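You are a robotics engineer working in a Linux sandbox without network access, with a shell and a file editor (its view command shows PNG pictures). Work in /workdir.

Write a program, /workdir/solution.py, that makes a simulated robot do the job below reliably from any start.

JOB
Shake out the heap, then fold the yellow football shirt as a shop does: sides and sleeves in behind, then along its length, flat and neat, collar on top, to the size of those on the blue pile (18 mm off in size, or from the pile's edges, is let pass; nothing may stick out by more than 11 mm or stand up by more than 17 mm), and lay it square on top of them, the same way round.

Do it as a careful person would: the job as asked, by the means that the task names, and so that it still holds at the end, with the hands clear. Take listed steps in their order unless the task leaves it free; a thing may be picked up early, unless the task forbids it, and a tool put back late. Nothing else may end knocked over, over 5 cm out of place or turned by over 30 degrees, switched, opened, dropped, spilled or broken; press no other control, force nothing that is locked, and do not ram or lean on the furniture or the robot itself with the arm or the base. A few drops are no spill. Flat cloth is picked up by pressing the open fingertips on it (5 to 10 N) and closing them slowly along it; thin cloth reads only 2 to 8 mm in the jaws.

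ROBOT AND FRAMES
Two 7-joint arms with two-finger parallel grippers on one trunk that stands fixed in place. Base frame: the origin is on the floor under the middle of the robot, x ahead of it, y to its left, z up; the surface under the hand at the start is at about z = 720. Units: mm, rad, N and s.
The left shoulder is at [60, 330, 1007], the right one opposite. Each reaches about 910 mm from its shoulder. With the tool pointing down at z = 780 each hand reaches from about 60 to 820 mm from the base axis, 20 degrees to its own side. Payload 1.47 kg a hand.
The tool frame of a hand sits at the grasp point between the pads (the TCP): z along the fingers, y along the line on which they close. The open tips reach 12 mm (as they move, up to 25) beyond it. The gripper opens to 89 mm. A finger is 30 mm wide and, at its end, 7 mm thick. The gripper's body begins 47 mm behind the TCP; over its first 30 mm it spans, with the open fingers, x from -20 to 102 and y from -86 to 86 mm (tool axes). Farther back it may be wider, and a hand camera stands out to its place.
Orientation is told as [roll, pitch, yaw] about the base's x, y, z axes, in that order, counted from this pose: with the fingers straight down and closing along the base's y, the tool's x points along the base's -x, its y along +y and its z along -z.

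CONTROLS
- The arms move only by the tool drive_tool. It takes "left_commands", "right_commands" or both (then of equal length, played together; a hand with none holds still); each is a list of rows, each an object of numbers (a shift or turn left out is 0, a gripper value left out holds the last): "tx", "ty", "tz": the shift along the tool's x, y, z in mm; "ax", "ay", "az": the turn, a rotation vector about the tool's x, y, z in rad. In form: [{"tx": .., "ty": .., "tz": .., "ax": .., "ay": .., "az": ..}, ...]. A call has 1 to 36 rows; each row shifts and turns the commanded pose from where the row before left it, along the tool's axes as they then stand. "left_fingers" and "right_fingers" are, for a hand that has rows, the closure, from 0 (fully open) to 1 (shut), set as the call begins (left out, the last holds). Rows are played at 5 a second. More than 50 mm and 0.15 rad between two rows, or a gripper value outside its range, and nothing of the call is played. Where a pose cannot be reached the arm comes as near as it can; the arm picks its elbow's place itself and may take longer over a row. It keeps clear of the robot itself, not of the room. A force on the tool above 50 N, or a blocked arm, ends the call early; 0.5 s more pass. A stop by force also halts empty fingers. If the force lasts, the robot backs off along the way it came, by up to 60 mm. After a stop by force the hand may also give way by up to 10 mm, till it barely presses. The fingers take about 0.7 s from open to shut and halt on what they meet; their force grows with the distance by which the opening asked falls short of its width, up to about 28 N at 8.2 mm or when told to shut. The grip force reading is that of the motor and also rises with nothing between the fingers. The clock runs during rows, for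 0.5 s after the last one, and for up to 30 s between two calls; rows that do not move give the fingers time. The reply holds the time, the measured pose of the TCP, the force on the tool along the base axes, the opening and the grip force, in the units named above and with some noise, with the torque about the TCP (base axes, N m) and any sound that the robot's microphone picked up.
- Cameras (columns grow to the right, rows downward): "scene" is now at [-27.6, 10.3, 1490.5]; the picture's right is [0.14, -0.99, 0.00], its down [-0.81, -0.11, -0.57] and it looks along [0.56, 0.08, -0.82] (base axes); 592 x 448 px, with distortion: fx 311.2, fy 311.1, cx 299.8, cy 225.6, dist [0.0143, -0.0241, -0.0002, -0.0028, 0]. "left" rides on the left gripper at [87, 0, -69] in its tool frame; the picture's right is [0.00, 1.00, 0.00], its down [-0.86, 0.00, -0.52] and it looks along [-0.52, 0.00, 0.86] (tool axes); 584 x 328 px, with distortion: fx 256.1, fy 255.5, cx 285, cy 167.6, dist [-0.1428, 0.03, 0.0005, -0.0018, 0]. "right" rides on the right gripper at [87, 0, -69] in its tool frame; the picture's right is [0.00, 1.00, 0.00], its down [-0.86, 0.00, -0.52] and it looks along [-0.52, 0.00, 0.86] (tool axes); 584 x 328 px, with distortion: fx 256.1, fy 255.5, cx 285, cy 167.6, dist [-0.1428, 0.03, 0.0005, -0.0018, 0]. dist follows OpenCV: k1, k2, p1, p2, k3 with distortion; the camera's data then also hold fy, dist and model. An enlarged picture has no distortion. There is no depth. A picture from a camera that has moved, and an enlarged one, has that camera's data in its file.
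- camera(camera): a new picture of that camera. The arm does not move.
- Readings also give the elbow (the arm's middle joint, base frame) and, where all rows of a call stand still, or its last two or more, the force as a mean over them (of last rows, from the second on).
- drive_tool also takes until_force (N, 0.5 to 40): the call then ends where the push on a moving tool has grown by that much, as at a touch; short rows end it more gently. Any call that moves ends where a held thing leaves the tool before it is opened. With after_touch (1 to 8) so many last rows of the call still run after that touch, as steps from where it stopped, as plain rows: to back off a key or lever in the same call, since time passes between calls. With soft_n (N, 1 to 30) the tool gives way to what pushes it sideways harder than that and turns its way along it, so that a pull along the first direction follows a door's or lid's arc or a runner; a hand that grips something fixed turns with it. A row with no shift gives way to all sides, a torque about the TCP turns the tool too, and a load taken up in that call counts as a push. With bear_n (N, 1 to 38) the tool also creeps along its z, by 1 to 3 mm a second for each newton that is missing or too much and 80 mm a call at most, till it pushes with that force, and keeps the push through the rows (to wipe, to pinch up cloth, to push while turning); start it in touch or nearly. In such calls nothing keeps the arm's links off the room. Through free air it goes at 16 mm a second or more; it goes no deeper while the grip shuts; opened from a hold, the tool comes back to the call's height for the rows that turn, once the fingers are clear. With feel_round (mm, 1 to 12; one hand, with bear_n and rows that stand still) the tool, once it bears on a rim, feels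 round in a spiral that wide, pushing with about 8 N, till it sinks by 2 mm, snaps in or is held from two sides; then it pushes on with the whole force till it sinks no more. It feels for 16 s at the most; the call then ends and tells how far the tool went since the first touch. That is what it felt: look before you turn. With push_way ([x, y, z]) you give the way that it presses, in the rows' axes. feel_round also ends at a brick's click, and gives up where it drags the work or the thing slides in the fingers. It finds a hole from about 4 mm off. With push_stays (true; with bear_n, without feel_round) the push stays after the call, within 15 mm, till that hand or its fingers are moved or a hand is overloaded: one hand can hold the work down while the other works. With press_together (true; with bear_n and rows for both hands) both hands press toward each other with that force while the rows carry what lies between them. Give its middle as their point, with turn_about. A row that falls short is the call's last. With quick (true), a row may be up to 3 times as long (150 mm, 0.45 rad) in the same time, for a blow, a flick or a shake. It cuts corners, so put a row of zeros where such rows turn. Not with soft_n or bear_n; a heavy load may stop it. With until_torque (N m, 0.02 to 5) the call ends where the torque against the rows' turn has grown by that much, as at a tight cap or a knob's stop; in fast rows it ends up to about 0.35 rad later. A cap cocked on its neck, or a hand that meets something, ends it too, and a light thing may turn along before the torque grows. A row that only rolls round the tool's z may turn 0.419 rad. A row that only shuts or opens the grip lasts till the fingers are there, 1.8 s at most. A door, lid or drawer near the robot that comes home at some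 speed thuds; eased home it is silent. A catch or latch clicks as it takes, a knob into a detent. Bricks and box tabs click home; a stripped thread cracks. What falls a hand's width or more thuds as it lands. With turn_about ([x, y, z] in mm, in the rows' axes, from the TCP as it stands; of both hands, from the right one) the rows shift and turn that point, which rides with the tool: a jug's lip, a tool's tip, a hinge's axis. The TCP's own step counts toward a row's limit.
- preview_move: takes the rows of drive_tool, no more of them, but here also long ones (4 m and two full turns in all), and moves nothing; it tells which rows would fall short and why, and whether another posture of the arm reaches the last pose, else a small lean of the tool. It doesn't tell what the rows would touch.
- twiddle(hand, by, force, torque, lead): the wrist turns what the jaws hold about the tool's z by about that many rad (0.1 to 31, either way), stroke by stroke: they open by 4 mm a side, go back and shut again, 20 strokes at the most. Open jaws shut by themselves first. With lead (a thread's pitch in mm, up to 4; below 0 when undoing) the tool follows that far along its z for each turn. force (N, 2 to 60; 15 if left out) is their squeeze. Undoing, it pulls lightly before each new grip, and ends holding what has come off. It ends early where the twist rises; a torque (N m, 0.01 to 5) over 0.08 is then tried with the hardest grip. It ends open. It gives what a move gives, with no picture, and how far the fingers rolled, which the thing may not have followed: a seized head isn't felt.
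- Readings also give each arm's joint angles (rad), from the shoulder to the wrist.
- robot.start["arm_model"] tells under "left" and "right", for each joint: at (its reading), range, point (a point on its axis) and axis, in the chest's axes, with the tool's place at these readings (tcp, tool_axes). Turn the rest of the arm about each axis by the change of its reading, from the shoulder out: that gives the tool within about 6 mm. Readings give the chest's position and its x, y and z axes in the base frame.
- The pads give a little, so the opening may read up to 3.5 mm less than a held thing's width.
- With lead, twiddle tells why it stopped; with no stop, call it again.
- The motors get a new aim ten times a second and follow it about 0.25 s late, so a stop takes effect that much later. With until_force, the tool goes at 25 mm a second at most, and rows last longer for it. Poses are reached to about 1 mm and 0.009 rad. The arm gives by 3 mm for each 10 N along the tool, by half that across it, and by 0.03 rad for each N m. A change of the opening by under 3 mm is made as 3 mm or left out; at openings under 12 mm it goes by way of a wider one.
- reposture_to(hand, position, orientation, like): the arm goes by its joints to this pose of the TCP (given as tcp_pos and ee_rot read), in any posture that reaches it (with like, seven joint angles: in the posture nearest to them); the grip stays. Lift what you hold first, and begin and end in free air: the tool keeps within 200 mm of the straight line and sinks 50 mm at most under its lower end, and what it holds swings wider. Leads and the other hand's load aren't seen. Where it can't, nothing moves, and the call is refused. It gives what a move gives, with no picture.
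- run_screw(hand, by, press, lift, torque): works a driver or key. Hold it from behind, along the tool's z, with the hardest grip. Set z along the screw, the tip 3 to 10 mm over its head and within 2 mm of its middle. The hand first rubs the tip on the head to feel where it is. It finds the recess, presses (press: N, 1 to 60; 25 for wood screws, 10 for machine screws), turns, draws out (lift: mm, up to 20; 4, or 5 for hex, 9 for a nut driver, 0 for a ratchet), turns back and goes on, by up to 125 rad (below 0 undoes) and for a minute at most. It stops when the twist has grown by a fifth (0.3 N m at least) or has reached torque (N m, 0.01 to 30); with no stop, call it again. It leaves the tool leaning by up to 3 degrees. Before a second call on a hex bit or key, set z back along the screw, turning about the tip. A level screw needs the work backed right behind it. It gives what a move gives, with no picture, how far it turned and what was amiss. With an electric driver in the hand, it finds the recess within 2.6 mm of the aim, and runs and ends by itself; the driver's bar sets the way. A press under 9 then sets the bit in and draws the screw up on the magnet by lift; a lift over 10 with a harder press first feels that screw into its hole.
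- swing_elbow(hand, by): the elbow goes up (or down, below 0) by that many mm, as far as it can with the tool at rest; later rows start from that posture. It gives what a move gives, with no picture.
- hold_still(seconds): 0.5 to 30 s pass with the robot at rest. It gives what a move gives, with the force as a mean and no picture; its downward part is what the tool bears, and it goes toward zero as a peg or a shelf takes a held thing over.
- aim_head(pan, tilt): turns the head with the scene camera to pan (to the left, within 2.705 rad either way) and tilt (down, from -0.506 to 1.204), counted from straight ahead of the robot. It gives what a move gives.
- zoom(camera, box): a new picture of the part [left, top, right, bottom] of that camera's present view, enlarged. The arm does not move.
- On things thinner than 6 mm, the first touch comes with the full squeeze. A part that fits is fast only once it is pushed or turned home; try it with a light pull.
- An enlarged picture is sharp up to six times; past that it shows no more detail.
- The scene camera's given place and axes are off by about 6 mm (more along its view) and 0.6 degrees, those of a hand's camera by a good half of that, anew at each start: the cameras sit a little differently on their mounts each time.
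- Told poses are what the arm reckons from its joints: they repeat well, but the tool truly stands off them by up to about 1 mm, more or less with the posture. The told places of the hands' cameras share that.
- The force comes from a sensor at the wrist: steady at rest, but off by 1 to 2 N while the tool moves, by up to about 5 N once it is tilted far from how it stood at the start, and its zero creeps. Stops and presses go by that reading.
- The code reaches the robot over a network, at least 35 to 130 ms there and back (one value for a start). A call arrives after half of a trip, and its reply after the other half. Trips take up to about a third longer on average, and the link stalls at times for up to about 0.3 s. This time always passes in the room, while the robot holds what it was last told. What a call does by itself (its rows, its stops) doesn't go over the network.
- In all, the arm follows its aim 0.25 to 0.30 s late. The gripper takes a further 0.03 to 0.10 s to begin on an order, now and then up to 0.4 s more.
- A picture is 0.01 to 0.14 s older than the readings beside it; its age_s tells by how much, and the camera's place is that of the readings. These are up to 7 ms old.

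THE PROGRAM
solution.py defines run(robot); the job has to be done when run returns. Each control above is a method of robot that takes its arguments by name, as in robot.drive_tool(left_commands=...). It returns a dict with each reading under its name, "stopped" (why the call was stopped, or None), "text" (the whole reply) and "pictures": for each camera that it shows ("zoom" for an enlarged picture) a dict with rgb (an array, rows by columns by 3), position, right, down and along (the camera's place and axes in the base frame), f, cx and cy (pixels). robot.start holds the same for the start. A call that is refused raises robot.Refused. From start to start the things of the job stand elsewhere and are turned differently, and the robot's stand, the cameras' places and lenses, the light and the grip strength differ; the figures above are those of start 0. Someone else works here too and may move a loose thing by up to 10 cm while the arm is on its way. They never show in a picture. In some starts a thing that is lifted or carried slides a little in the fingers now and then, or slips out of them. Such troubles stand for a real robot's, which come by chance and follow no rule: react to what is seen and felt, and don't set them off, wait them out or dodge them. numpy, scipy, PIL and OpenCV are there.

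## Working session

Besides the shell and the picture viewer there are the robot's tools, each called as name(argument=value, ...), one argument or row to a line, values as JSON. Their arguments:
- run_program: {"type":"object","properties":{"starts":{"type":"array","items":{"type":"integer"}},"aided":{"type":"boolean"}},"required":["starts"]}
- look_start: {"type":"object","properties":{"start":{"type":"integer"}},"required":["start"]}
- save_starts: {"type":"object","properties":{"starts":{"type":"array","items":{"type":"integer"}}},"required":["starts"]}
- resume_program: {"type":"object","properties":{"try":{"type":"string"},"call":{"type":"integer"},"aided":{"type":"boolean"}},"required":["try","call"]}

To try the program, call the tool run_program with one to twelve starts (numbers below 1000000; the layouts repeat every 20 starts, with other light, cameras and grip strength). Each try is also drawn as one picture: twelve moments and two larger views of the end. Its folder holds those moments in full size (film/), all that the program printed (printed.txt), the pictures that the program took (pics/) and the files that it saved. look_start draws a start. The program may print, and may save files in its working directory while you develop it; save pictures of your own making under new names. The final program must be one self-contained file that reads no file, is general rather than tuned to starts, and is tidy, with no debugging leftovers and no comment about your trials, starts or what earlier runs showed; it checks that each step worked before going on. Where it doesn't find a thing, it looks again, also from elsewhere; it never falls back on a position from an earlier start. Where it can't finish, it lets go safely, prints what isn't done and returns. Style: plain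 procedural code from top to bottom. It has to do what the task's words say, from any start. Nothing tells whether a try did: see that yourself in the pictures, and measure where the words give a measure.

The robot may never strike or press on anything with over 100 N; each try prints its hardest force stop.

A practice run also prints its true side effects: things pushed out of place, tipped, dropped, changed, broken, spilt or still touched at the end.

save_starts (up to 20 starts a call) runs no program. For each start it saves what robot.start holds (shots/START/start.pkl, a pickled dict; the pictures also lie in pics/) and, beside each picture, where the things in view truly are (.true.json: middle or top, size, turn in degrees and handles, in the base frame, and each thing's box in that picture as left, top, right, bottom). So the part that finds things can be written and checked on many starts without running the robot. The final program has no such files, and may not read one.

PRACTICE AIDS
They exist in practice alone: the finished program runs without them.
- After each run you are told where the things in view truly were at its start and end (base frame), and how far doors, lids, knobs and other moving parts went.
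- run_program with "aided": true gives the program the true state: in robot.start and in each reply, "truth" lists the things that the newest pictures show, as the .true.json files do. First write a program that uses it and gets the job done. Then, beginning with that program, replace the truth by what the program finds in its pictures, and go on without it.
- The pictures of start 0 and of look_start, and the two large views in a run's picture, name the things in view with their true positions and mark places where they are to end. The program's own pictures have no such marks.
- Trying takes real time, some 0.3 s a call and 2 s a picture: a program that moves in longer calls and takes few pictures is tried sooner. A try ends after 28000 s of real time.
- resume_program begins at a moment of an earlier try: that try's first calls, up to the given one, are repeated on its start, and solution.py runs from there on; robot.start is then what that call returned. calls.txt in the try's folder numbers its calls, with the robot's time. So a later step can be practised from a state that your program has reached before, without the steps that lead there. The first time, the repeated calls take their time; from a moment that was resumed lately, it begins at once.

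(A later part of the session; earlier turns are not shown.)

```bash
cd /workdir; ls runs | tr '\n' ' '; cd dev; cat show.sh rows.py sheet.py; cat mock.py; cat e26.py; ls ../runs/036_start0 ../runs/033_start0 ../runs/025_start0
```

```text
002_start1 003_start0 004_start0 004_start1 004_start3 004_start5 005_start0 005_start1 005_start11 005_start2 005_start3 005_start4 005_start5 005_start6 006_start0 006_start1 006_start11 006_start2 006_start3 006_start4 006_start5 006_start6 007_start0 008_start0 009_start0 010_start0 011_start0 012_start0 013_start0 014_start0 015_start0 016_start0 017_start0 018_start0 019_start0 020_start0 021_start0 022_start0 023_start0 024_start0 025_start0 026_start0 026_start1 026_start13 026_start14 026_start17 026_start3 026_start4 026_start9 027_start0 028_start0 029_start0 030_start0 031_start0 032_start0 033_start0 034_start0 035_start0 036_start0 #!/bin/bash
for r in "$@"; do for R in /workdir/runs/$r*; do echo "== $R"; grep -hE "^[^ ]|^ \[|TEXT|STOP${T:+|truth}" $R/log.txt | uniq | cut -c1-${W:-200}; tail -n 3 $R/printed.txt; done; done
import sys,glob
from PIL import Image, ImageDraw
# rows.py W COLS run...: every look of each run, one run after the other
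w=int(sys.argv[1]); cols=int(sys.argv[2]); h=w*670//900
rows=[]
for r in sys.argv[3:]:
    for d in sorted(glob.glob('/workdir/runs/'+r)):
        f=sorted(glob.glob(d+'/m[0-9]*.png'))
        rows+=[f[i:i+cols] for i in range(0,len(f),cols)]
W=Image.new('RGB',(w*cols,h*len(rows)))
for j,row in enumerate(rows):
    for i,f in enumerate(row):
        im=Image.open(f).convert('RGB').resize((w,h),Image.LANCZOS)
        ImageDraw.Draw(im).text((20,h-24),f.split('/')[-2][4:]+' '+f.split('/')[-1][1:3],fill=(255,0,0)); W.paste(im,(i*w,j*h))
W.save('/tmp/s.png')
import sys,glob
from PIL import Image, ImageDraw
def sheet(files,out,cols=3,w=592,h=448):
    rows=(len(files)+cols-1)//cols
    W=Image.new('RGB',(w*cols,h*rows))
    for i,f in enumerate(files):
        im=Image.open(f).convert('RGB'); k=min(w/im.width,h/im.height)
        im=im.resize((int(im.width*k),int(im.height*k)),Image.LANCZOS)
        ImageDraw.Draw(im).text((3,3),'/'.join(f.split('/')[-3:]).replace('pics/','').replace('runs/',''),fill=(255,0,0))
        W.paste(im,((i%cols)*w,(i//cols)*h))
    W.save(out)
if __name__=='__main__':
    cols=int(sys.argv[1]); w=int(sys.argv[2]); h=int(sys.argv[3])
    sheet(sys.argv[4:],'/tmp/s.png',cols,w,h)
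"""Kinematic stand-in for the robot: checks row limits and joint limits, renders a flat picture of the table."""
import sys, os, copy, pickle, importlib.util
import numpy as np, cv2
from PIL import Image
from scipy.spatial.transform import Rotation as Rot
import kin
class Refused(Exception): pass
def jac(h,q):
    m=kin.D['arm_model'][h]; R=np.eye(3); t=np.zeros(3); P=[];A=[]
    for i in range(7):
        p=np.array(m['point'][i]); a=np.array(m['axis'][i]); a=a/np.linalg.norm(a)
        P.append(R@p+t); A.append(R@a)
        Q=kin.rotm(a,q[i]-m['at'][i]); t=t+R@(p-Q@p); R=R@Q
    e=R@np.array(m['tcp'])+t
    J=np.array([np.r_[np.cross(a,e-p),200*a] for p,a in zip(P,A)]).T
    E=Rot.from_matrix(R@np.array(m['tool_axes']).T).as_matrix()
    return e+[0,0,1007],E,J,np.array(P)+[0,0,1007]
class Robot:
    Refused=Refused
    def __init__(s,start,tex):
        s.start=pickle.load(open(f'/workdir/shots/{start}/start.pkl','rb'))
        s.q={h:np.array(s.start[h+'_joint angles']) for h in ('left','right')}
        s.cmd={h:jac(h,s.q[h])[:2] for h in s.q}; s.open={h:88.8 for h in s.q}; s.t=0; s.tex=tex; s.k=0; s.n=0
        s.head=s.start['head pan, tilt']
    def read(s,text=''):
        r={'time':s.t,'stopped':None,'text':text,'pictures':{},'head pan, tilt':s.head}
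        for h in s.q:
            p,R,_,P=jac(h,s.q[h])
            r[h+'_tcp_pos']=np.round(p,1).tolist(); r[h+'_ee_rot']=np.round(Rot.from_matrix(R@kin.DOWN).as_euler('xyz'),3).tolist()
            r[h+'_ft_force']=[0,0,0.];r[h+'_mean force']=[0,0,0.]; r[h+'_opening']=s.open[h]; r[h+'_gripper_force']=0.
            r[h+'_joint angles']=np.round(s.q[h],2).tolist(); r[h+'_elbow']=np.round(P[3]).tolist()
        return r
    def solve(s,h,p,R):
        q=s.q[h].copy(); rg=np.array(kin.D['arm_model'][h]['range'])
        for it in range(25):
            e,E,J,P=jac(h,q); err=np.r_[p-e,200*Rot.from_matrix(R@E.T).as_rotvec()]
            if np.linalg.norm(err)<0.2: break
            q=np.clip(q+J.T@np.linalg.solve(J@J.T+20*np.eye(6),err),rg[:,0],rg[:,1])
        dq=np.abs(q-s.q[h]).max(); s.q[h]=q
        msg=''
        if np.linalg.norm(err)>3: msg+=f' {h} SHORT {np.linalg.norm(err):.0f} at {np.round(p)} q {np.round(q,2)}'
        if h=='right' and P[2:,1].min()<-480: msg+=f' right arm near WALL {np.round(P[2:,1].min())}'
        if dq>0.6: msg+=f' {h} FAST joint {dq:.2f} at {np.round(p)}'
        return msg
    def drive_tool(s,quick=False,**a):
        s.n+=1; n=0; out=''
        for h in s.q:
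            rows=a.get(h+'_commands')
            if not rows: continue
            n=len(rows); assert n<=36
            if h+'_fingers' in a:
                assert 0<=a[h+'_fingers']<=1
                s.open[h]=max(4.0,88.8*(1-a[h+'_fingers']))
            p,R=s.cmd[h]; first=''
            for r in rows:
                t=np.array([r.get(k,0) for k in('tx','ty','tz')]); w=np.array([r.get(k,0) for k in('ax','ay','az')])
                k=3 if quick else 1
                if np.linalg.norm(t)>50*k or np.linalg.norm(w)>0.15*k: raise Refused(f'row too long {t} {w}')
                p=p+R@t; R=R@Rot.from_rotvec(w).as_matrix()
                m=s.solve(h,p,R); first=first or m
            out+=first
            s.cmd[h]=jac(h,s.q[h])[:2] if first else (p,R)
        s.t+=0.2*n+0.6
        if out: print('call',s.n,out)
        r=s.read()
        if 'bear_n' in a:
            for h in s.q: r[h+'_ft_force']=[0,0,a['bear_n']]
        return r
    def reposture_to(s,hand,position,orientation,like=None):
        s.n+=1; R=Rot.from_euler('xyz',orientation).as_matrix()@kin.DOWN
        q,e=kin.ik(hand,np.array(position,float),R,np.array(like if like is not None else s.q[hand]))
        if e>2: raise Refused('unreachable')
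        s.q[hand]=q; s.cmd[hand]=jac(hand,q)[:2]; s.t+=2
        return s.read()
    def hold_still(s,seconds): s.n+=1; s.t+=seconds; return s.read()
    def swing_elbow(s,hand,by): s.n+=1; return s.read()
    def aim_head(s,pan,tilt): s.n+=1; s.t+=1; return s.read()
    def picture(s,camera):
        pic=dict(s.start['pictures'][camera]); H,W=pic['rgb'].shape[:2]
        if camera!='scene':
            p,R=jac(camera,s.q[camera])[:2]
            pic.update(position=p+R@[87,0,-69],right=R@[0,1,0],down=R@[-.856,0,-.517],along=R@[-.517,0,.856])
        pic['dist']=np.zeros(5)
        return pic,H,W
    def render(s,pic,H,W):
        v,u=np.mgrid[:H,:W]
        d=pic['along']+((u-pic['cx'])/pic['f'])[...,None]*pic['right']+((v-pic['cy'])/pic.get('fy',pic['f']))[...,None]*pic['down']
        P=pic['position']+d*((724-pic['position'][2])/np.minimum(d[...,2],-1e-3))[...,None]
        tex=s.tex[min(max(s.k-1,0),len(s.tex)-1)]; c=2.0*400/tex.shape[0]
        pic['rgb']=cv2.remap(tex,((720-P[...,1])/c).astype(np.float32),((900-P[...,0])/c).astype(np.float32),cv2.INTER_LINEAR,borderValue=(150,150,150))
        return pic
    def camera(s,camera):
        s.n+=1; s.k+=1
        return {'stopped':None,'text':'taken','pictures':{camera:s.render(*s.picture(camera))}}
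    def zoom(s,camera,box):
        s.n+=1; pic,H,W=s.picture(camera); l,t,r,b=box
        assert 0<=l<r<=W and 0<=t<b<=H,box
        k=min(W/(r-l),H/(b-t))
        pic.update(f=pic['f']*k,cx=(pic['cx']-(l+r)/2)*k+W/2,cy=(pic['cy']-(t+b)/2)*k+H/2); pic.pop('fy'); pic.pop('dist')
        return {'stopped':None,'text':'taken','pictures':{'zoom':s.render(pic,H,W)}}
if __name__=='__main__':
    tex=[np.array(Image.open(f).convert('RGB')) for f in sys.argv[2:]]
    os.system('rm -rf /tmp/mock; mkdir -p /tmp/mock'); os.chdir('/tmp/mock')
    spec=importlib.util.spec_from_file_location('sol','/workdir/solution.py'); m=importlib.util.module_from_spec(spec); spec.loader.exec_module(m)
    r=Robot(int(sys.argv[1]),tex); m.run(r); print('done',r.n,'calls',round(r.t),'s')

T_YAWS = {"left": 1.5 * np.pi, "right": -0.5 * np.pi}
def run(robot):
    S.update(robot=robot, last=robot.start, aim={})
    dbg_begin()
    import itertools, re
    global play
    real = play
    for yaw in (-np.pi, -np.pi / 2 - 0.3):
        play = real
        move({'left': ([757, 100, 1020], np.pi), 'right': ([240, 100, 1020], yaw)}, step=60)
        def play(paths, fingers=None, **o):
            args = {}
            for h, path in paths.items():
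                p, R = aim(h); args[h + '_commands'] = []
                for q, Q in path:
                    row = (*(R.T @ (q - p)), *Rot.from_matrix(R.T @ Q).as_rotvec())
                    args[h + '_commands'].append(dict(zip(("tx", "ty", "tz", "ax", "ay", "az"), map(float, row)))); p, R = q, Q
            return robot.preview_move(**args)['text'], len(path)
        for a, b in itertools.product((0.4, 0.6, 0.8, 1.0), (0, 0.3)):
            out = []
            for z in (10, 80, 160):
                lean = [a, b, 0]
                text, n = move({'left': ([757, 200, TABLE + z],), 'right': ([240, 200, TABLE + z], None, lean)},
                               {'left': ([757, 480, TABLE + z],), 'right': ([240, 480, TABLE + z], None, lean)}, step=20)
                m = re.search(r'row (\d+)', text)
                out.append((480 - 20 * (n - int(m.group(1))), 'arm' if 'other arm' in text else 'reach') if m else 'ok')
                if a == 0.4 and b == 0 and z == 10: log(text)
            log(yaw, a, b, out)
../runs/025_start0:
c_end.png
c_hang.png
c_hang0.png
c_laid.png
c_top.png
calls.txt
film
film.png
log.txt
m01_half.png
pics
printed.txt
solution.py
v01_half.png

../runs/033_start0:
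c_hang1.png
c_hang4.png
calls.txt
film
film.png
k01.npz
k02.npz
k03.npz
k04.npz
k05.npz
k06.npz
log.txt
m01.png
m02.png
m03.png
m04.png
m05.png
m06.png
pics
printed.txt
solution.py
v01.png
v02.png
v03.png
v04.png
v05.png
v06.png

../runs/036_start0:
calls.txt
film
film.png
k01.npz
k02.npz
k03.npz
log.txt
m01.png
m02.png
m03.png
pics
printed.txt
solution.py
v01.png
v02.png
v03.png
```

View /tmp/s.png

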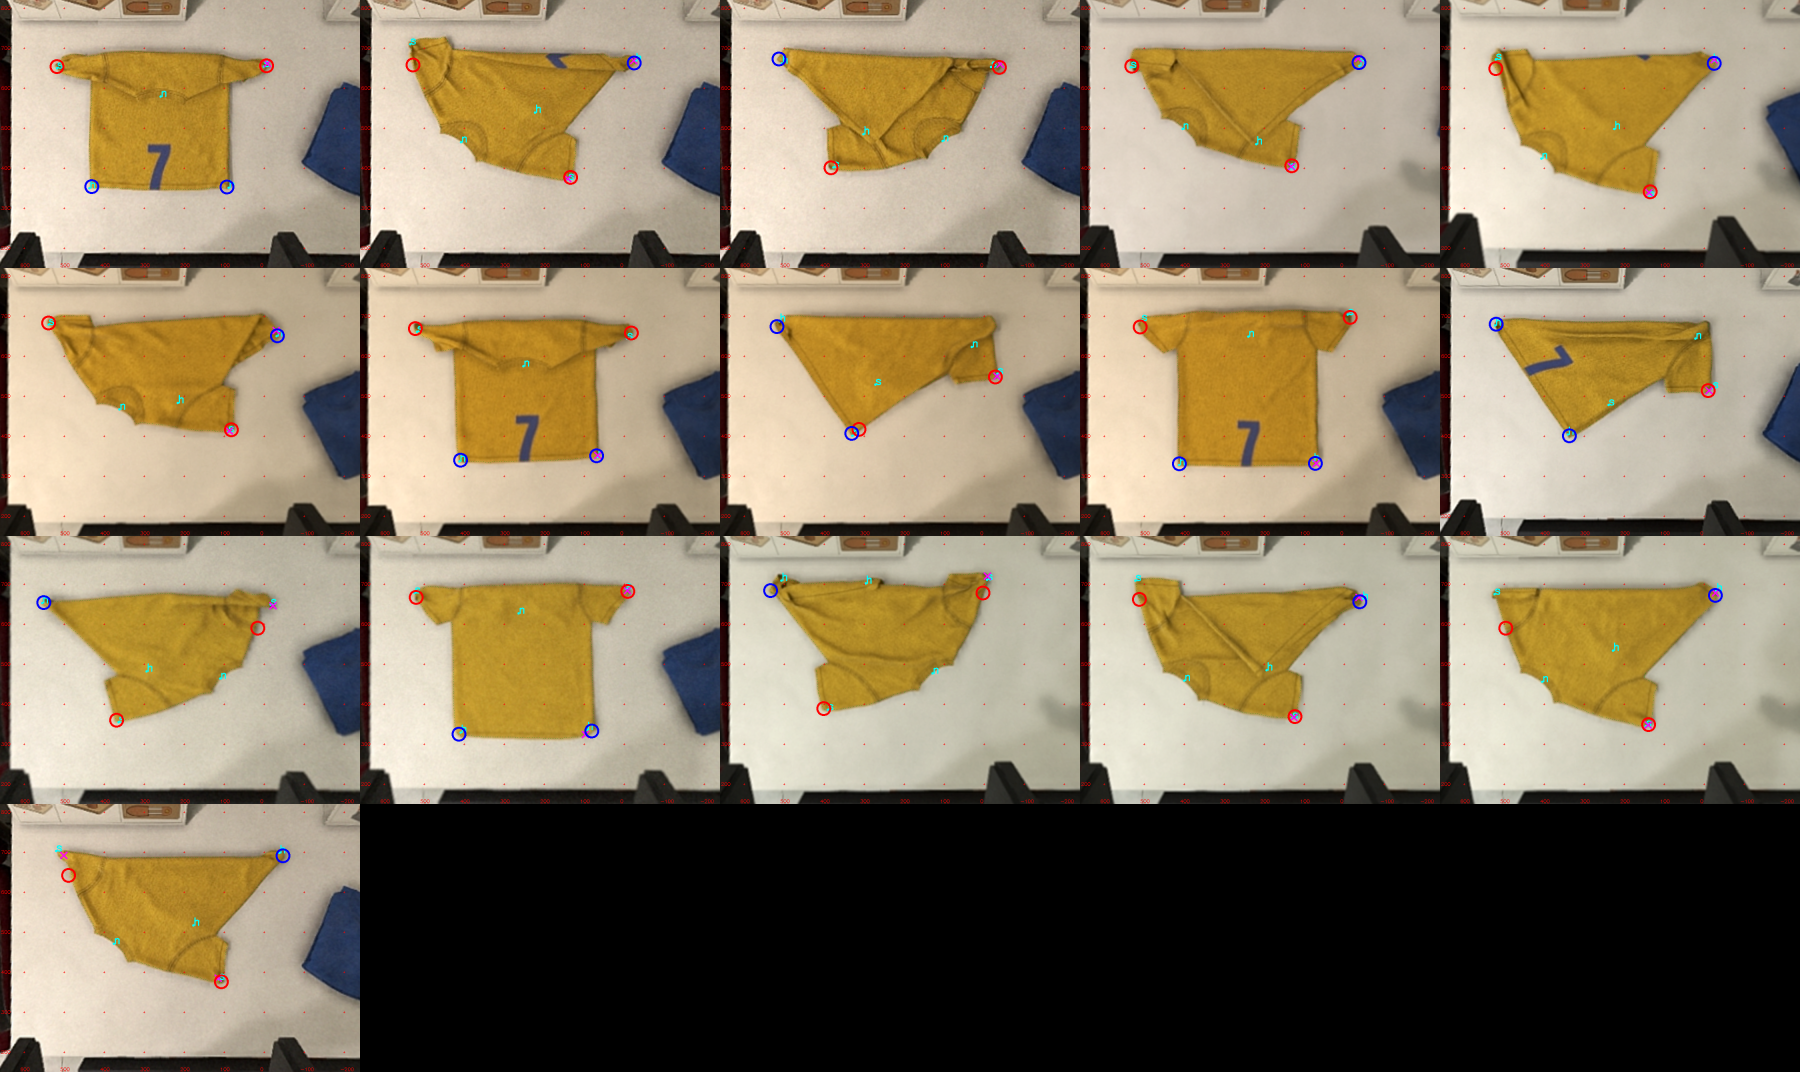

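```bash
cd /workdir/dev; python3 sheet.py 3 600 447 ../runs/036_start0/m0*.png ../runs/033_start0/m0*.png ../runs/025_start0/c_hang.png ../runs/025_start0/c_top.png ../runs/025_start0/c_end.png; ./show.sh 036 033; cat e24.py
```

```text
== /workdir/runs/036_start0
look 1 call 3 t 106.0
True 5.6 4.3
width 538
look 2 call 22 t 147.0
pose (([493.03,   4.91]), ([0.03, 1.  ])) ((0.611), (351.097))
  #24 t=152.8 r=169 drive_tool {'left_commands': 1, 'right_commands': 1} STOP stopped in row 1 (right hand): the force on the tool passed its limit at 50 N (the readings are from after the stop); the 
False 0.0 3.6
look 3 call 33 t 170.3
pose (([495.06,  11.91]), ([0.01, 1.  ])) ((-68.795), (464.132)) 153688
== /workdir/runs/033_start0
look 1 call 3 t 107.4
True 4.3 4.8
width 538
  #19 t=134.7 r=138 drive_tool {'left_commands': 18, 'right_commands': 18} STOP stopped in row 12 (left hand): the arm was blocked (arm near the other arm); the commanded pose is now the measured one
        TEXT 19 ['stops so far: 1']
        TEXT 20 ['stops so far: 1']
        TEXT 21 ['stops so far: 1']
        TEXT 22 ['stops so far: 1']
        TEXT 23 ['stops so far: 1']
        TEXT 24 ['stops so far: 1']
look 2 call 25 t 143.6
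pose (([519.09,  52.1 ]), ([-0.09,  1.  ])) ((-160.801), (261.392))
        TEXT 26 ['stops so far: 1']
        TEXT 27 ['stops so far: 1']
        TEXT 28 ['stops so far: 1']
        TEXT 29 ['stops so far: 1']
True 2.4 6.0
        TEXT 30 ['stops so far: 1']
        TEXT 31 ['stops so far: 1']
        TEXT 32 ['stops so far: 1']
        TEXT 33 ['stops so far: 1']
        TEXT 34 ['stops so far: 1']
look 3 call 35 t 165.9
pose (([490.66, -54.41]), ([-0.,  1.])) ((-120.169), (275.112)) 93752
        TEXT 36 ['stops so far: 1']
        TEXT 37 ['stops so far: 1']
        TEXT 38 ['stops so far: 1']
        TEXT 39 ['stops so far: 1']
True
        TEXT 40 ['stops so far: 1']
        TEXT 41 ['stops so far: 1']
        TEXT 42 ['stops so far: 1']
        TEXT 43 ['stops so far: 1']
        TEXT 44 ['stops so far: 1']
        TEXT 45 ['stops so far: 1']
width 570
        TEXT 46 ['stops so far: 1']
        TEXT 47 ['stops so far: 1']
        TEXT 48 ['stops so far: 1']
        TEXT 49 ['stops so far: 1']
        TEXT 50 ['stops so far: 1']
        TEXT 51 ['stops so far: 1']
        TEXT 52 ['stops so far: 1']
look 4 call 53 t 192.9
        TEXT 54 ['stops so far: 1']
        TEXT 55 ['stops so far: 1']
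        TEXT 56 ['stops so far: 1']
        TEXT 57 ['stops so far: 1']
True 4.1 3.6
        TEXT 58 ['stops so far: 1']
        TEXT 59 ['stops so far: 1']
        TEXT 60 ['stops so far: 1']
        TEXT 61 ['stops so far: 1']
        TEXT 62 ['stops so far: 1']
width 550
        TEXT 63 ['stops so far: 1']
        TEXT 64 ['stops so far: 1']
        TEXT 65 ['stops so far: 1']
        TEXT 68 ['stops so far: 1']
        TEXT 69 ['left hand out of reach, approached as far as the arm can: row 11 (row 11: the arm would meet the other arm; short by 21.0 mm and 0.017 rad)', 'right hand out of reach, approached as 
        TEXT 70 ['stops so far: 1']
        TEXT 71 ['stops so far: 1']
        TEXT 72 ['stops so far: 1']
        TEXT 73 ['stops so far: 1']
        TEXT 74 ['stops so far: 1']
look 5 call 75 t 226.0
pose (([487.9 ,  42.93]), ([-0.05,  1.  ])) ((-92.568), (280.827))
        TEXT 76 ['stops so far: 1']
        TEXT 77 ['stops so far: 1']
        TEXT 78 ['stops so far: 1']
        TEXT 79 ['stops so far: 1']
True 4.1 4.3
        TEXT 80 ['stops so far: 1']
        TEXT 81 ['stops so far: 1']
        TEXT 82 ['stops so far: 1']
        TEXT 83 ['stops so far: 1']
        TEXT 84 ['stops so far: 1']
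look 6 call 85 t 242.3
pose (([495.12, -52.54]), ([0.03, 1.  ])) ((5.666), (345.162)) 123212

def run(robot):
    S.update(robot=robot, last=robot.start, aim={})
    dbg_begin()
    yaws = {"left": np.pi, "right": -np.pi}
    log(pinch({'left': (np.array([594., 259]), np.pi), 'right': (np.array([360., 260]), -np.pi)}, 0.76))
    log(S['last']['left_opening'], S['last']['right_opening'])
    move({'left': ([605, 259, 770],), 'right': ([360, 260, 730],)}, step=25)
    dbg_closeup('lift', [600, 260, 760], 600, 0.3)
    move({'left': ([670, 250, 810],)}, {'left': ([715, 240, 770],), 'right': ([310, 240, 732],)},
         {'left': ([722, 230, 735],), 'right': ([285, 230, 732],)}, step=25)
    log('pull', pull())
    dbg_closeup('open', [520, 240, 730], 750)
    a, b = np.array([503, 230]), np.array([497, 195])
    Y = {h: yaws[h] + np.pi / 2 for h in HANDS}
    Y = {'left': 1.5 * np.pi, 'right': -0.5 * np.pi}
    move(*(pair(a + (b - a) * k, 732, 437, -np.pi / 2 * (1 - k), Y) for k in np.linspace(0, 1, 9)[1:]), step=25)
    log('pull', pull())
    release(HANDS, 0.7)
    look(True)
```

View /tmp/s.png

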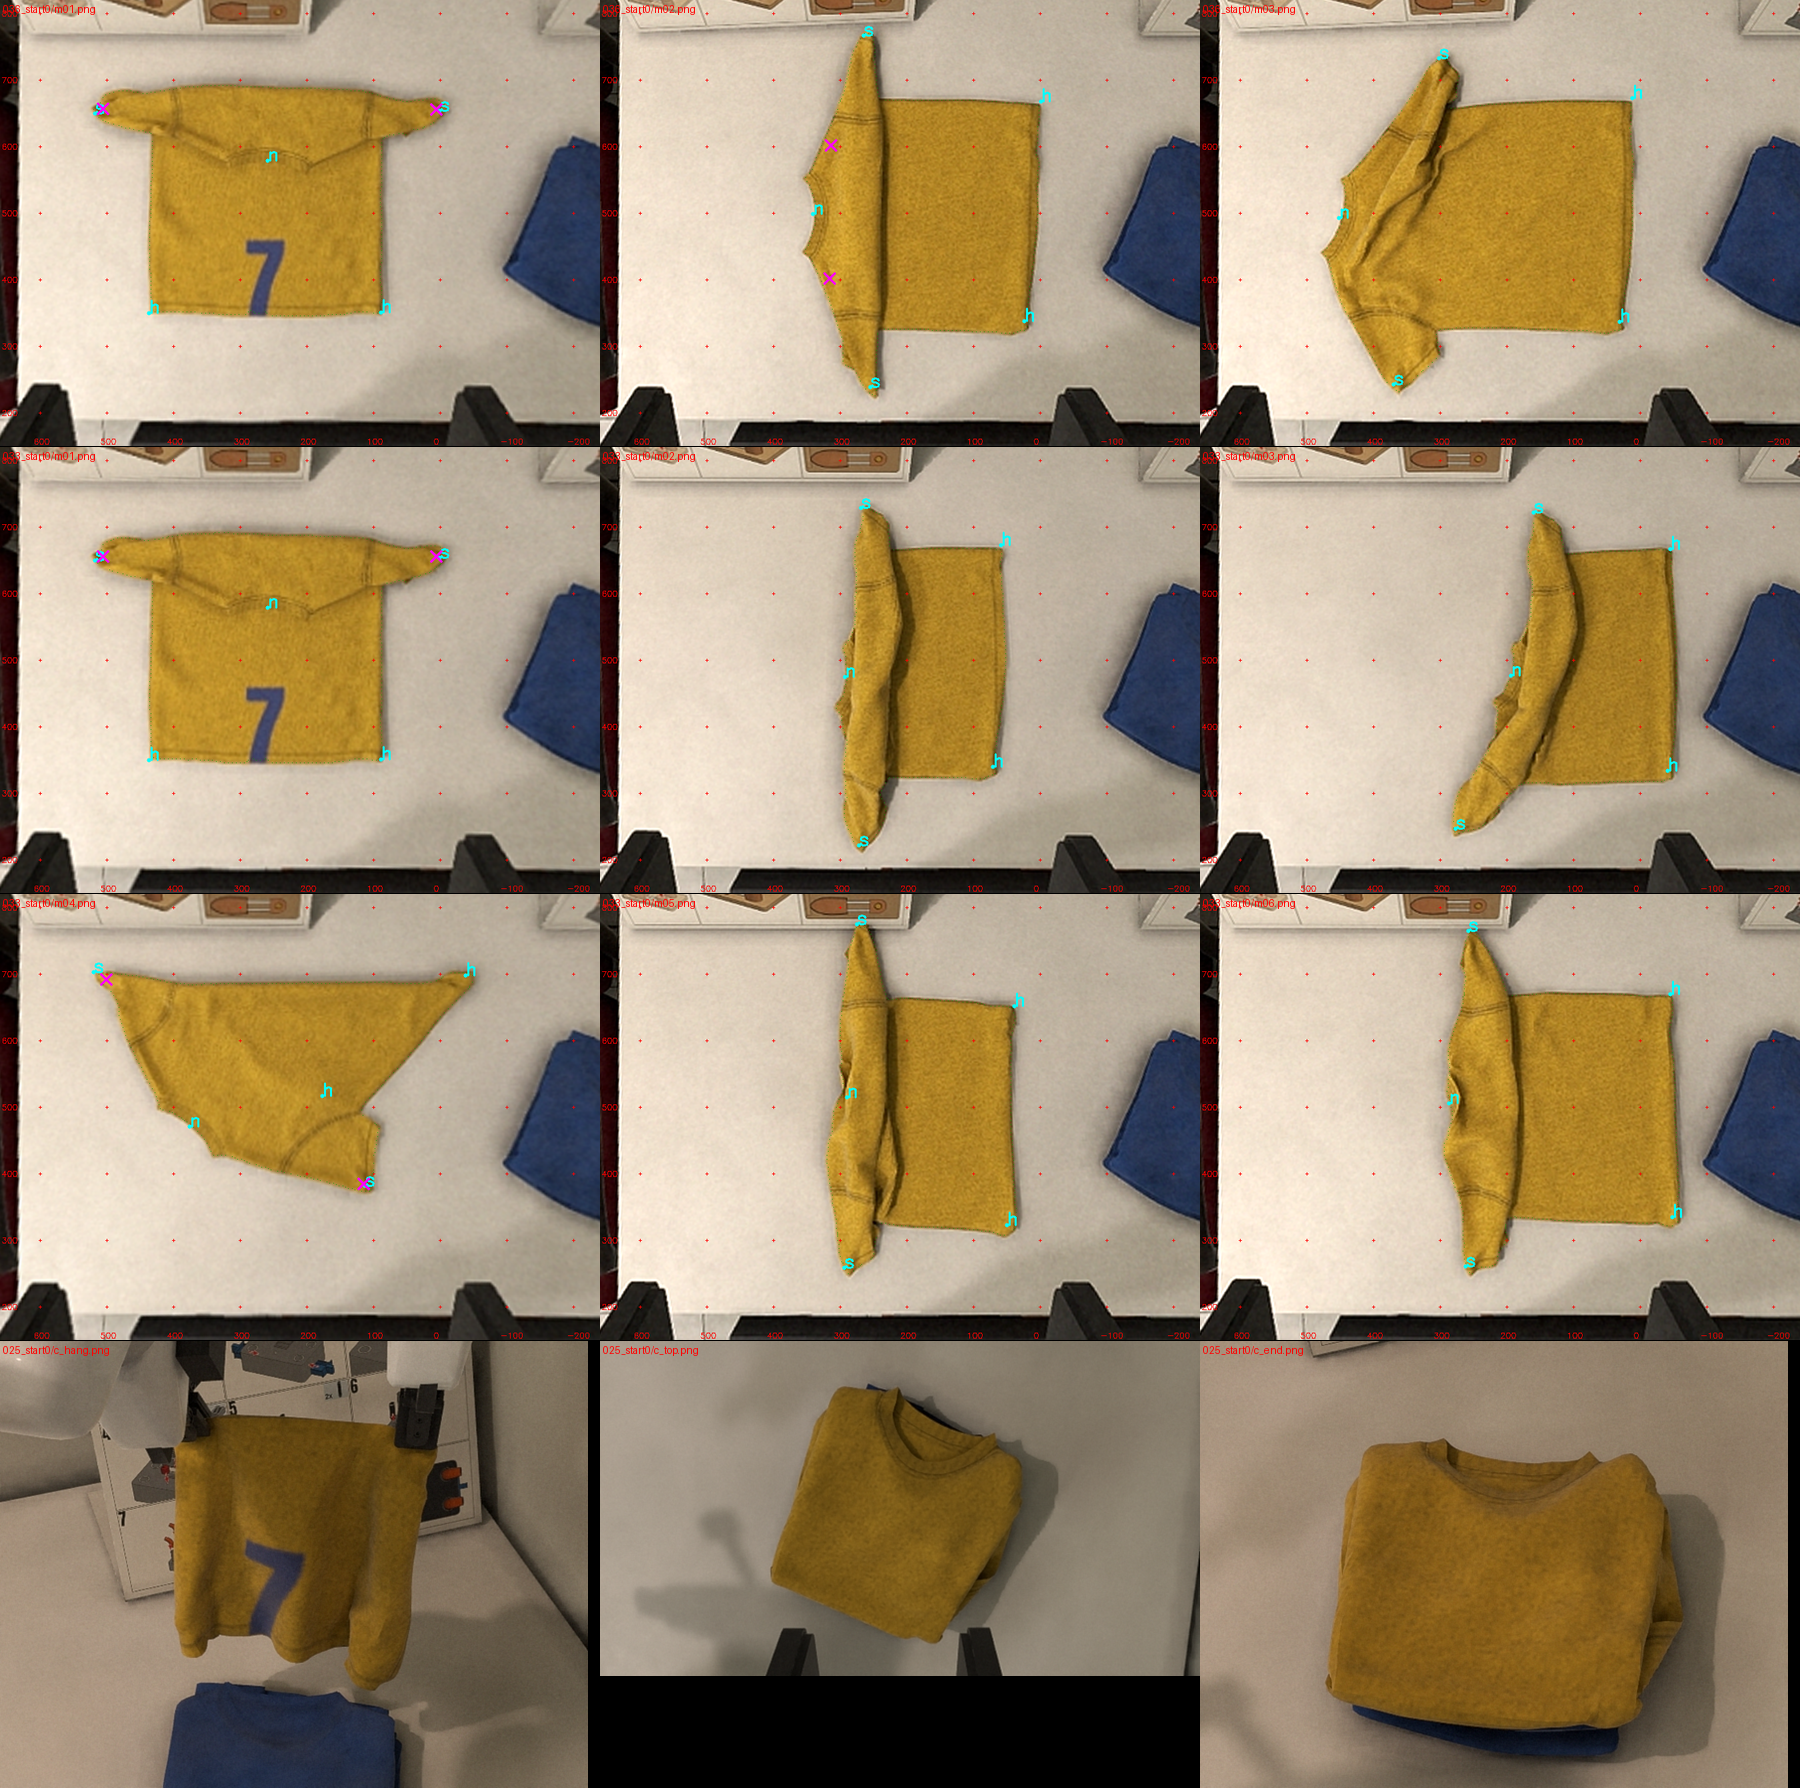

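```bash
cd /workdir; grep -vE "^   +[lr] " runs/025_start0/log.txt | cut -c1-260 | tail -40; cat runs/025_start0/printed.txt | tail; sed -n '/^def run/,$p' runs/025_start0/solution.py | tail -60; cat shots/0/pics/000_scene.true.json | head -c 2500
```

```text
  #1 zoom {'camera': 'left', 'box': [120, 10, 470, 260]}
        truth [[532.0, 424.0, 731.0], [421.0, 430.0, 734.0], [516.0, 291.0, 751.0], [464.0, 329.0, 733.0]] neck [490.0, 415.0, 722.0] open 0.27 top 766.0
saved 1 half
strip 209.90875790517708 237.08163489412198 [-0.01  1.  ] (492.9186096191406, 309.5115051269531)
  #2 t=245.0 r=12 drive_tool {'left_commands': 7, 'left_fingers': 0.65, 'right_commands': 7, 'right_fingers': 0.65, 'quick': True} 
  #3 t=246.1 r=21 drive_tool {'left_commands': 2, 'right_commands': 2} 
  #4 t=247.3 r=34 drive_tool {'left_commands': 3, 'right_commands': 3, 'bear_n': 6} 
  #5 t=248.8 r=54 drive_tool {'left_commands': 2, 'left_fingers': 1.0, 'right_commands': 2, 'right_fingers': 1.0, 'bear_n': 6} 
open {'left': 5.2, 'right': 4.1}
  #6 t=252.9 r=109 drive_tool {'left_commands': 13, 'right_commands': 13} 
  #7 camera {'camera': 'scene'}
        truth [[557.0, 332.0, 800.0], [412.0, 359.0, 804.0], [509.0, 341.0, 934.0], [462.0, 310.0, 885.0]] neck [491.0, 297.0, 796.0] open 0.08 top 1042.0
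  #8 zoom {'camera': 'scene', 'box': [190, 101, 378, 242]}
        truth [[557.0, 330.0, 800.0], [414.0, 360.0, 804.0], [509.0, 341.0, 933.0], [462.0, 310.0, 885.0]] neck [491.0, 295.0, 796.0] open 0.08 top 1042.0
  #9 t=259.6 r=195 drive_tool {'left_commands': 24, 'right_commands': 24} 
  #10 t=261.2 r=215 aim_head {'pan': -0.3, 'tilt': 0.9} 
  #11 camera {'camera': 'scene'}
        truth [[626.0, -213.0, 801.0], [524.0, -332.0, 798.0], [585.0, -249.0, 909.0], [600.0, -301.0, 887.0]] neck [625.0, -271.0, 803.0] open 0.1 top 1045.0
  #12 zoom {'camera': 'scene', 'box': [230, 106, 407, 241]}
        truth [[625.0, -212.0, 801.0], [524.0, -331.0, 798.0], [585.0, -249.0, 909.0], [600.0, -301.0, 887.0]] neck [624.0, -271.0, 803.0] open 0.1 top 1045.0
  #13 t=265.9 r=273 drive_tool {'left_commands': 17, 'right_commands': 17} 
  #14 camera {'camera': 'scene'}
        truth [[584.0, -197.0, 774.0], [494.0, -337.0, 774.0], [493.0, -220.0, 766.0], [487.0, -253.0, 784.0]] neck [570.0, -265.0, 763.0] open 0.3 top 799.0
  #15 zoom {'camera': 'scene', 'box': [240, 181, 384, 290]}
        truth [[584.0, -197.0, 774.0], [494.0, -337.0, 774.0], [493.0, -220.0, 766.0], [487.0, -253.0, 784.0]] neck [570.0, -265.0, 763.0] open 0.3 top 799.0
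  #16 t=267.4 r=291 drive_tool {'left_commands': 1, 'left_fingers': 0.6, 'right_commands': 1, 'right_fingers': 0.6} 
  #17 t=268.5 r=298 drive_tool {'left_commands': 2, 'right_commands': 2} 
  #18 t=271.1 r=300 drive_tool {'left_commands': 5, 'right_commands': 5, 'quick': True} 
  #19 camera {'camera': 'right'}
        truth [[586.0, -197.0, 773.0], [499.0, -338.0, 772.0], [494.0, -220.0, 766.0], [489.0, -254.0, 785.0]] neck [572.0, -265.0, 763.0] open 0.3 top 798.0
  #20 camera {'camera': 'right'}
        truth [[586.0, -197.0, 773.0], [499.0, -338.0, 772.0], [494.0, -220.0, 766.0], [489.0, -254.0, 785.0]] neck [572.0, -265.0, 763.0] open 0.3 top 798.0
  #21 zoom {'camera': 'right', 'box': [132, 51, 435, 221]}
        truth [[586.0, -197.0, 773.0], [499.0, -338.0, 772.0], [494.0, -220.0, 766.0], [489.0, -254.0, 785.0]] neck [572.0, -265.0, 763.0] open 0.3 top 798.0
  #22 t=273.9 r=304 drive_tool {'right_commands': 7, 'quick': True} 
  #23 camera {'camera': 'scene'}
        truth [[586.0, -197.0, 773.0], [499.0, -338.0, 772.0], [494.0, -220.0, 766.0], [489.0, -254.0, 785.0]] neck [572.0, -265.0, 763.0] open 0.3 top 798.0
  #24 zoom {'camera': 'scene', 'box': [240, 181, 384, 290]}
        truth [[586.0, -197.0, 773.0], [499.0, -338.0, 772.0], [494.0, -220.0, 766.0], [489.0, -254.0, 785.0]] neck [572.0, -265.0, 763.0] open 0.3 top 798.0
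def run(robot):
    begin(robot)
    view,mask=shot('half',735); P=GRID[mask]
    pose,w,l=strip_pose(mask); a=pose[1]
    S['pref']={'left':np.pi,'right':-np.pi}
    half=w/2-20
    pinch({h:(spot(pose,SIDE[h]*half,10),a) for h in HANDS},0.65)
    log('open',{h:S['last'][h+'_opening'] for h in HANDS})
    c,d=pile_truth(); th=np.arctan2(d[1],d[0])
    def pair(p,z,ang,lean=None):
        # ang: direction from the right hand to the left one
        e=np.array([np.cos(ang),np.sin(ang)])
        return {h:at_tip(h,[*(np.array(p)+SIDE[h]*half*e),z],ang+SIDE[h]*np.pi,lean) for h in HANDS}
    o=spot(pose,0,10); a0=np.arctan2(a[1],a[0])-np.pi/2
    move(pair(o+a*10,780,a0),pair(o+a*40,860,a0),pair(o+a*90,940,a0),pair(o+a*120,1030,a0),step=30)
    closeup('hang0','left',[490,330,900],500,'scene')
    far=c+d*122
    legs=[]
    for k in np.linspace(0,1,7)[1:]:
        legs.append(pair((o+a*120)*(1-k)+(far+d*10)*k,1030,a0*(1-k)+(th+np.pi/2)*k))
    move(*legs,step=30)
    call('aim_head',pan=-0.3,tilt=0.9)
    closeup('hang','left',[*far,900],500,'scene')
    ang=th+np.pi/2
    move(pair(far+d*10,1010,ang),pair(far-d*50,960,ang),pair(far-d*130,890,ang),pair(far-d*200,820,ang),pair(far-d*234,775,ang),step=25)
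    closeup('laid','left',[*c,770],420,'scene')
    release(HANDS,0.6)
    move({'left':([400,250,1000],np.pi),'right':([c[0]-20,c[1],1200],-np.pi+0.0,[0,-0.35,0])},step=80)
    pic=call('camera',camera='right')['pictures']['right']
    closeup('top','right',[*c,780],600)
    move({'right':([300,-400,1200],-np.pi/2)},step=80)
    closeup('end','left',[*c,770],420,'scene')
{"time_s": 0.0, "things": [{"name": "yellow football shirt", "centre": [451.0, 50.0, 755.0], "corners": [[560.0, -18.0, 724.0], [480.0, 150.0, 726.0], [353.0, 116.0, 730.0], [413.0, -35.0, 730.0]], "top_z": 848.0, "own_corners": [[532.0, 45.0, 722.0], [456.0, 27.0, 721.0], [434.0, 148.0, 721.0], [512.0, -23.0, 723.0]], "lies_open": 0.17, "neck": [360.0, 103.0, 721.0], "box": [271, 207, 342, 268]}, {"name": "folded blue shirt", "centre": [477.0, -218.0, 751.0], "size": [215.0, 244.0, 21.0], "yaw": -115.0, "tilt": 0, "foot_top_z": [741.0, 761.0], "box": [359, 200, 450, 283]}, {"name": "folded blue shirt", "centre": [471.0, -220.0, 730.0], "size": [215.0, 244.0, 21.0], "yaw": -118.0, "tilt": 0, "foot_top_z": [718.0, 742.0], "box": [358, 236, 450, 290]}]}
```

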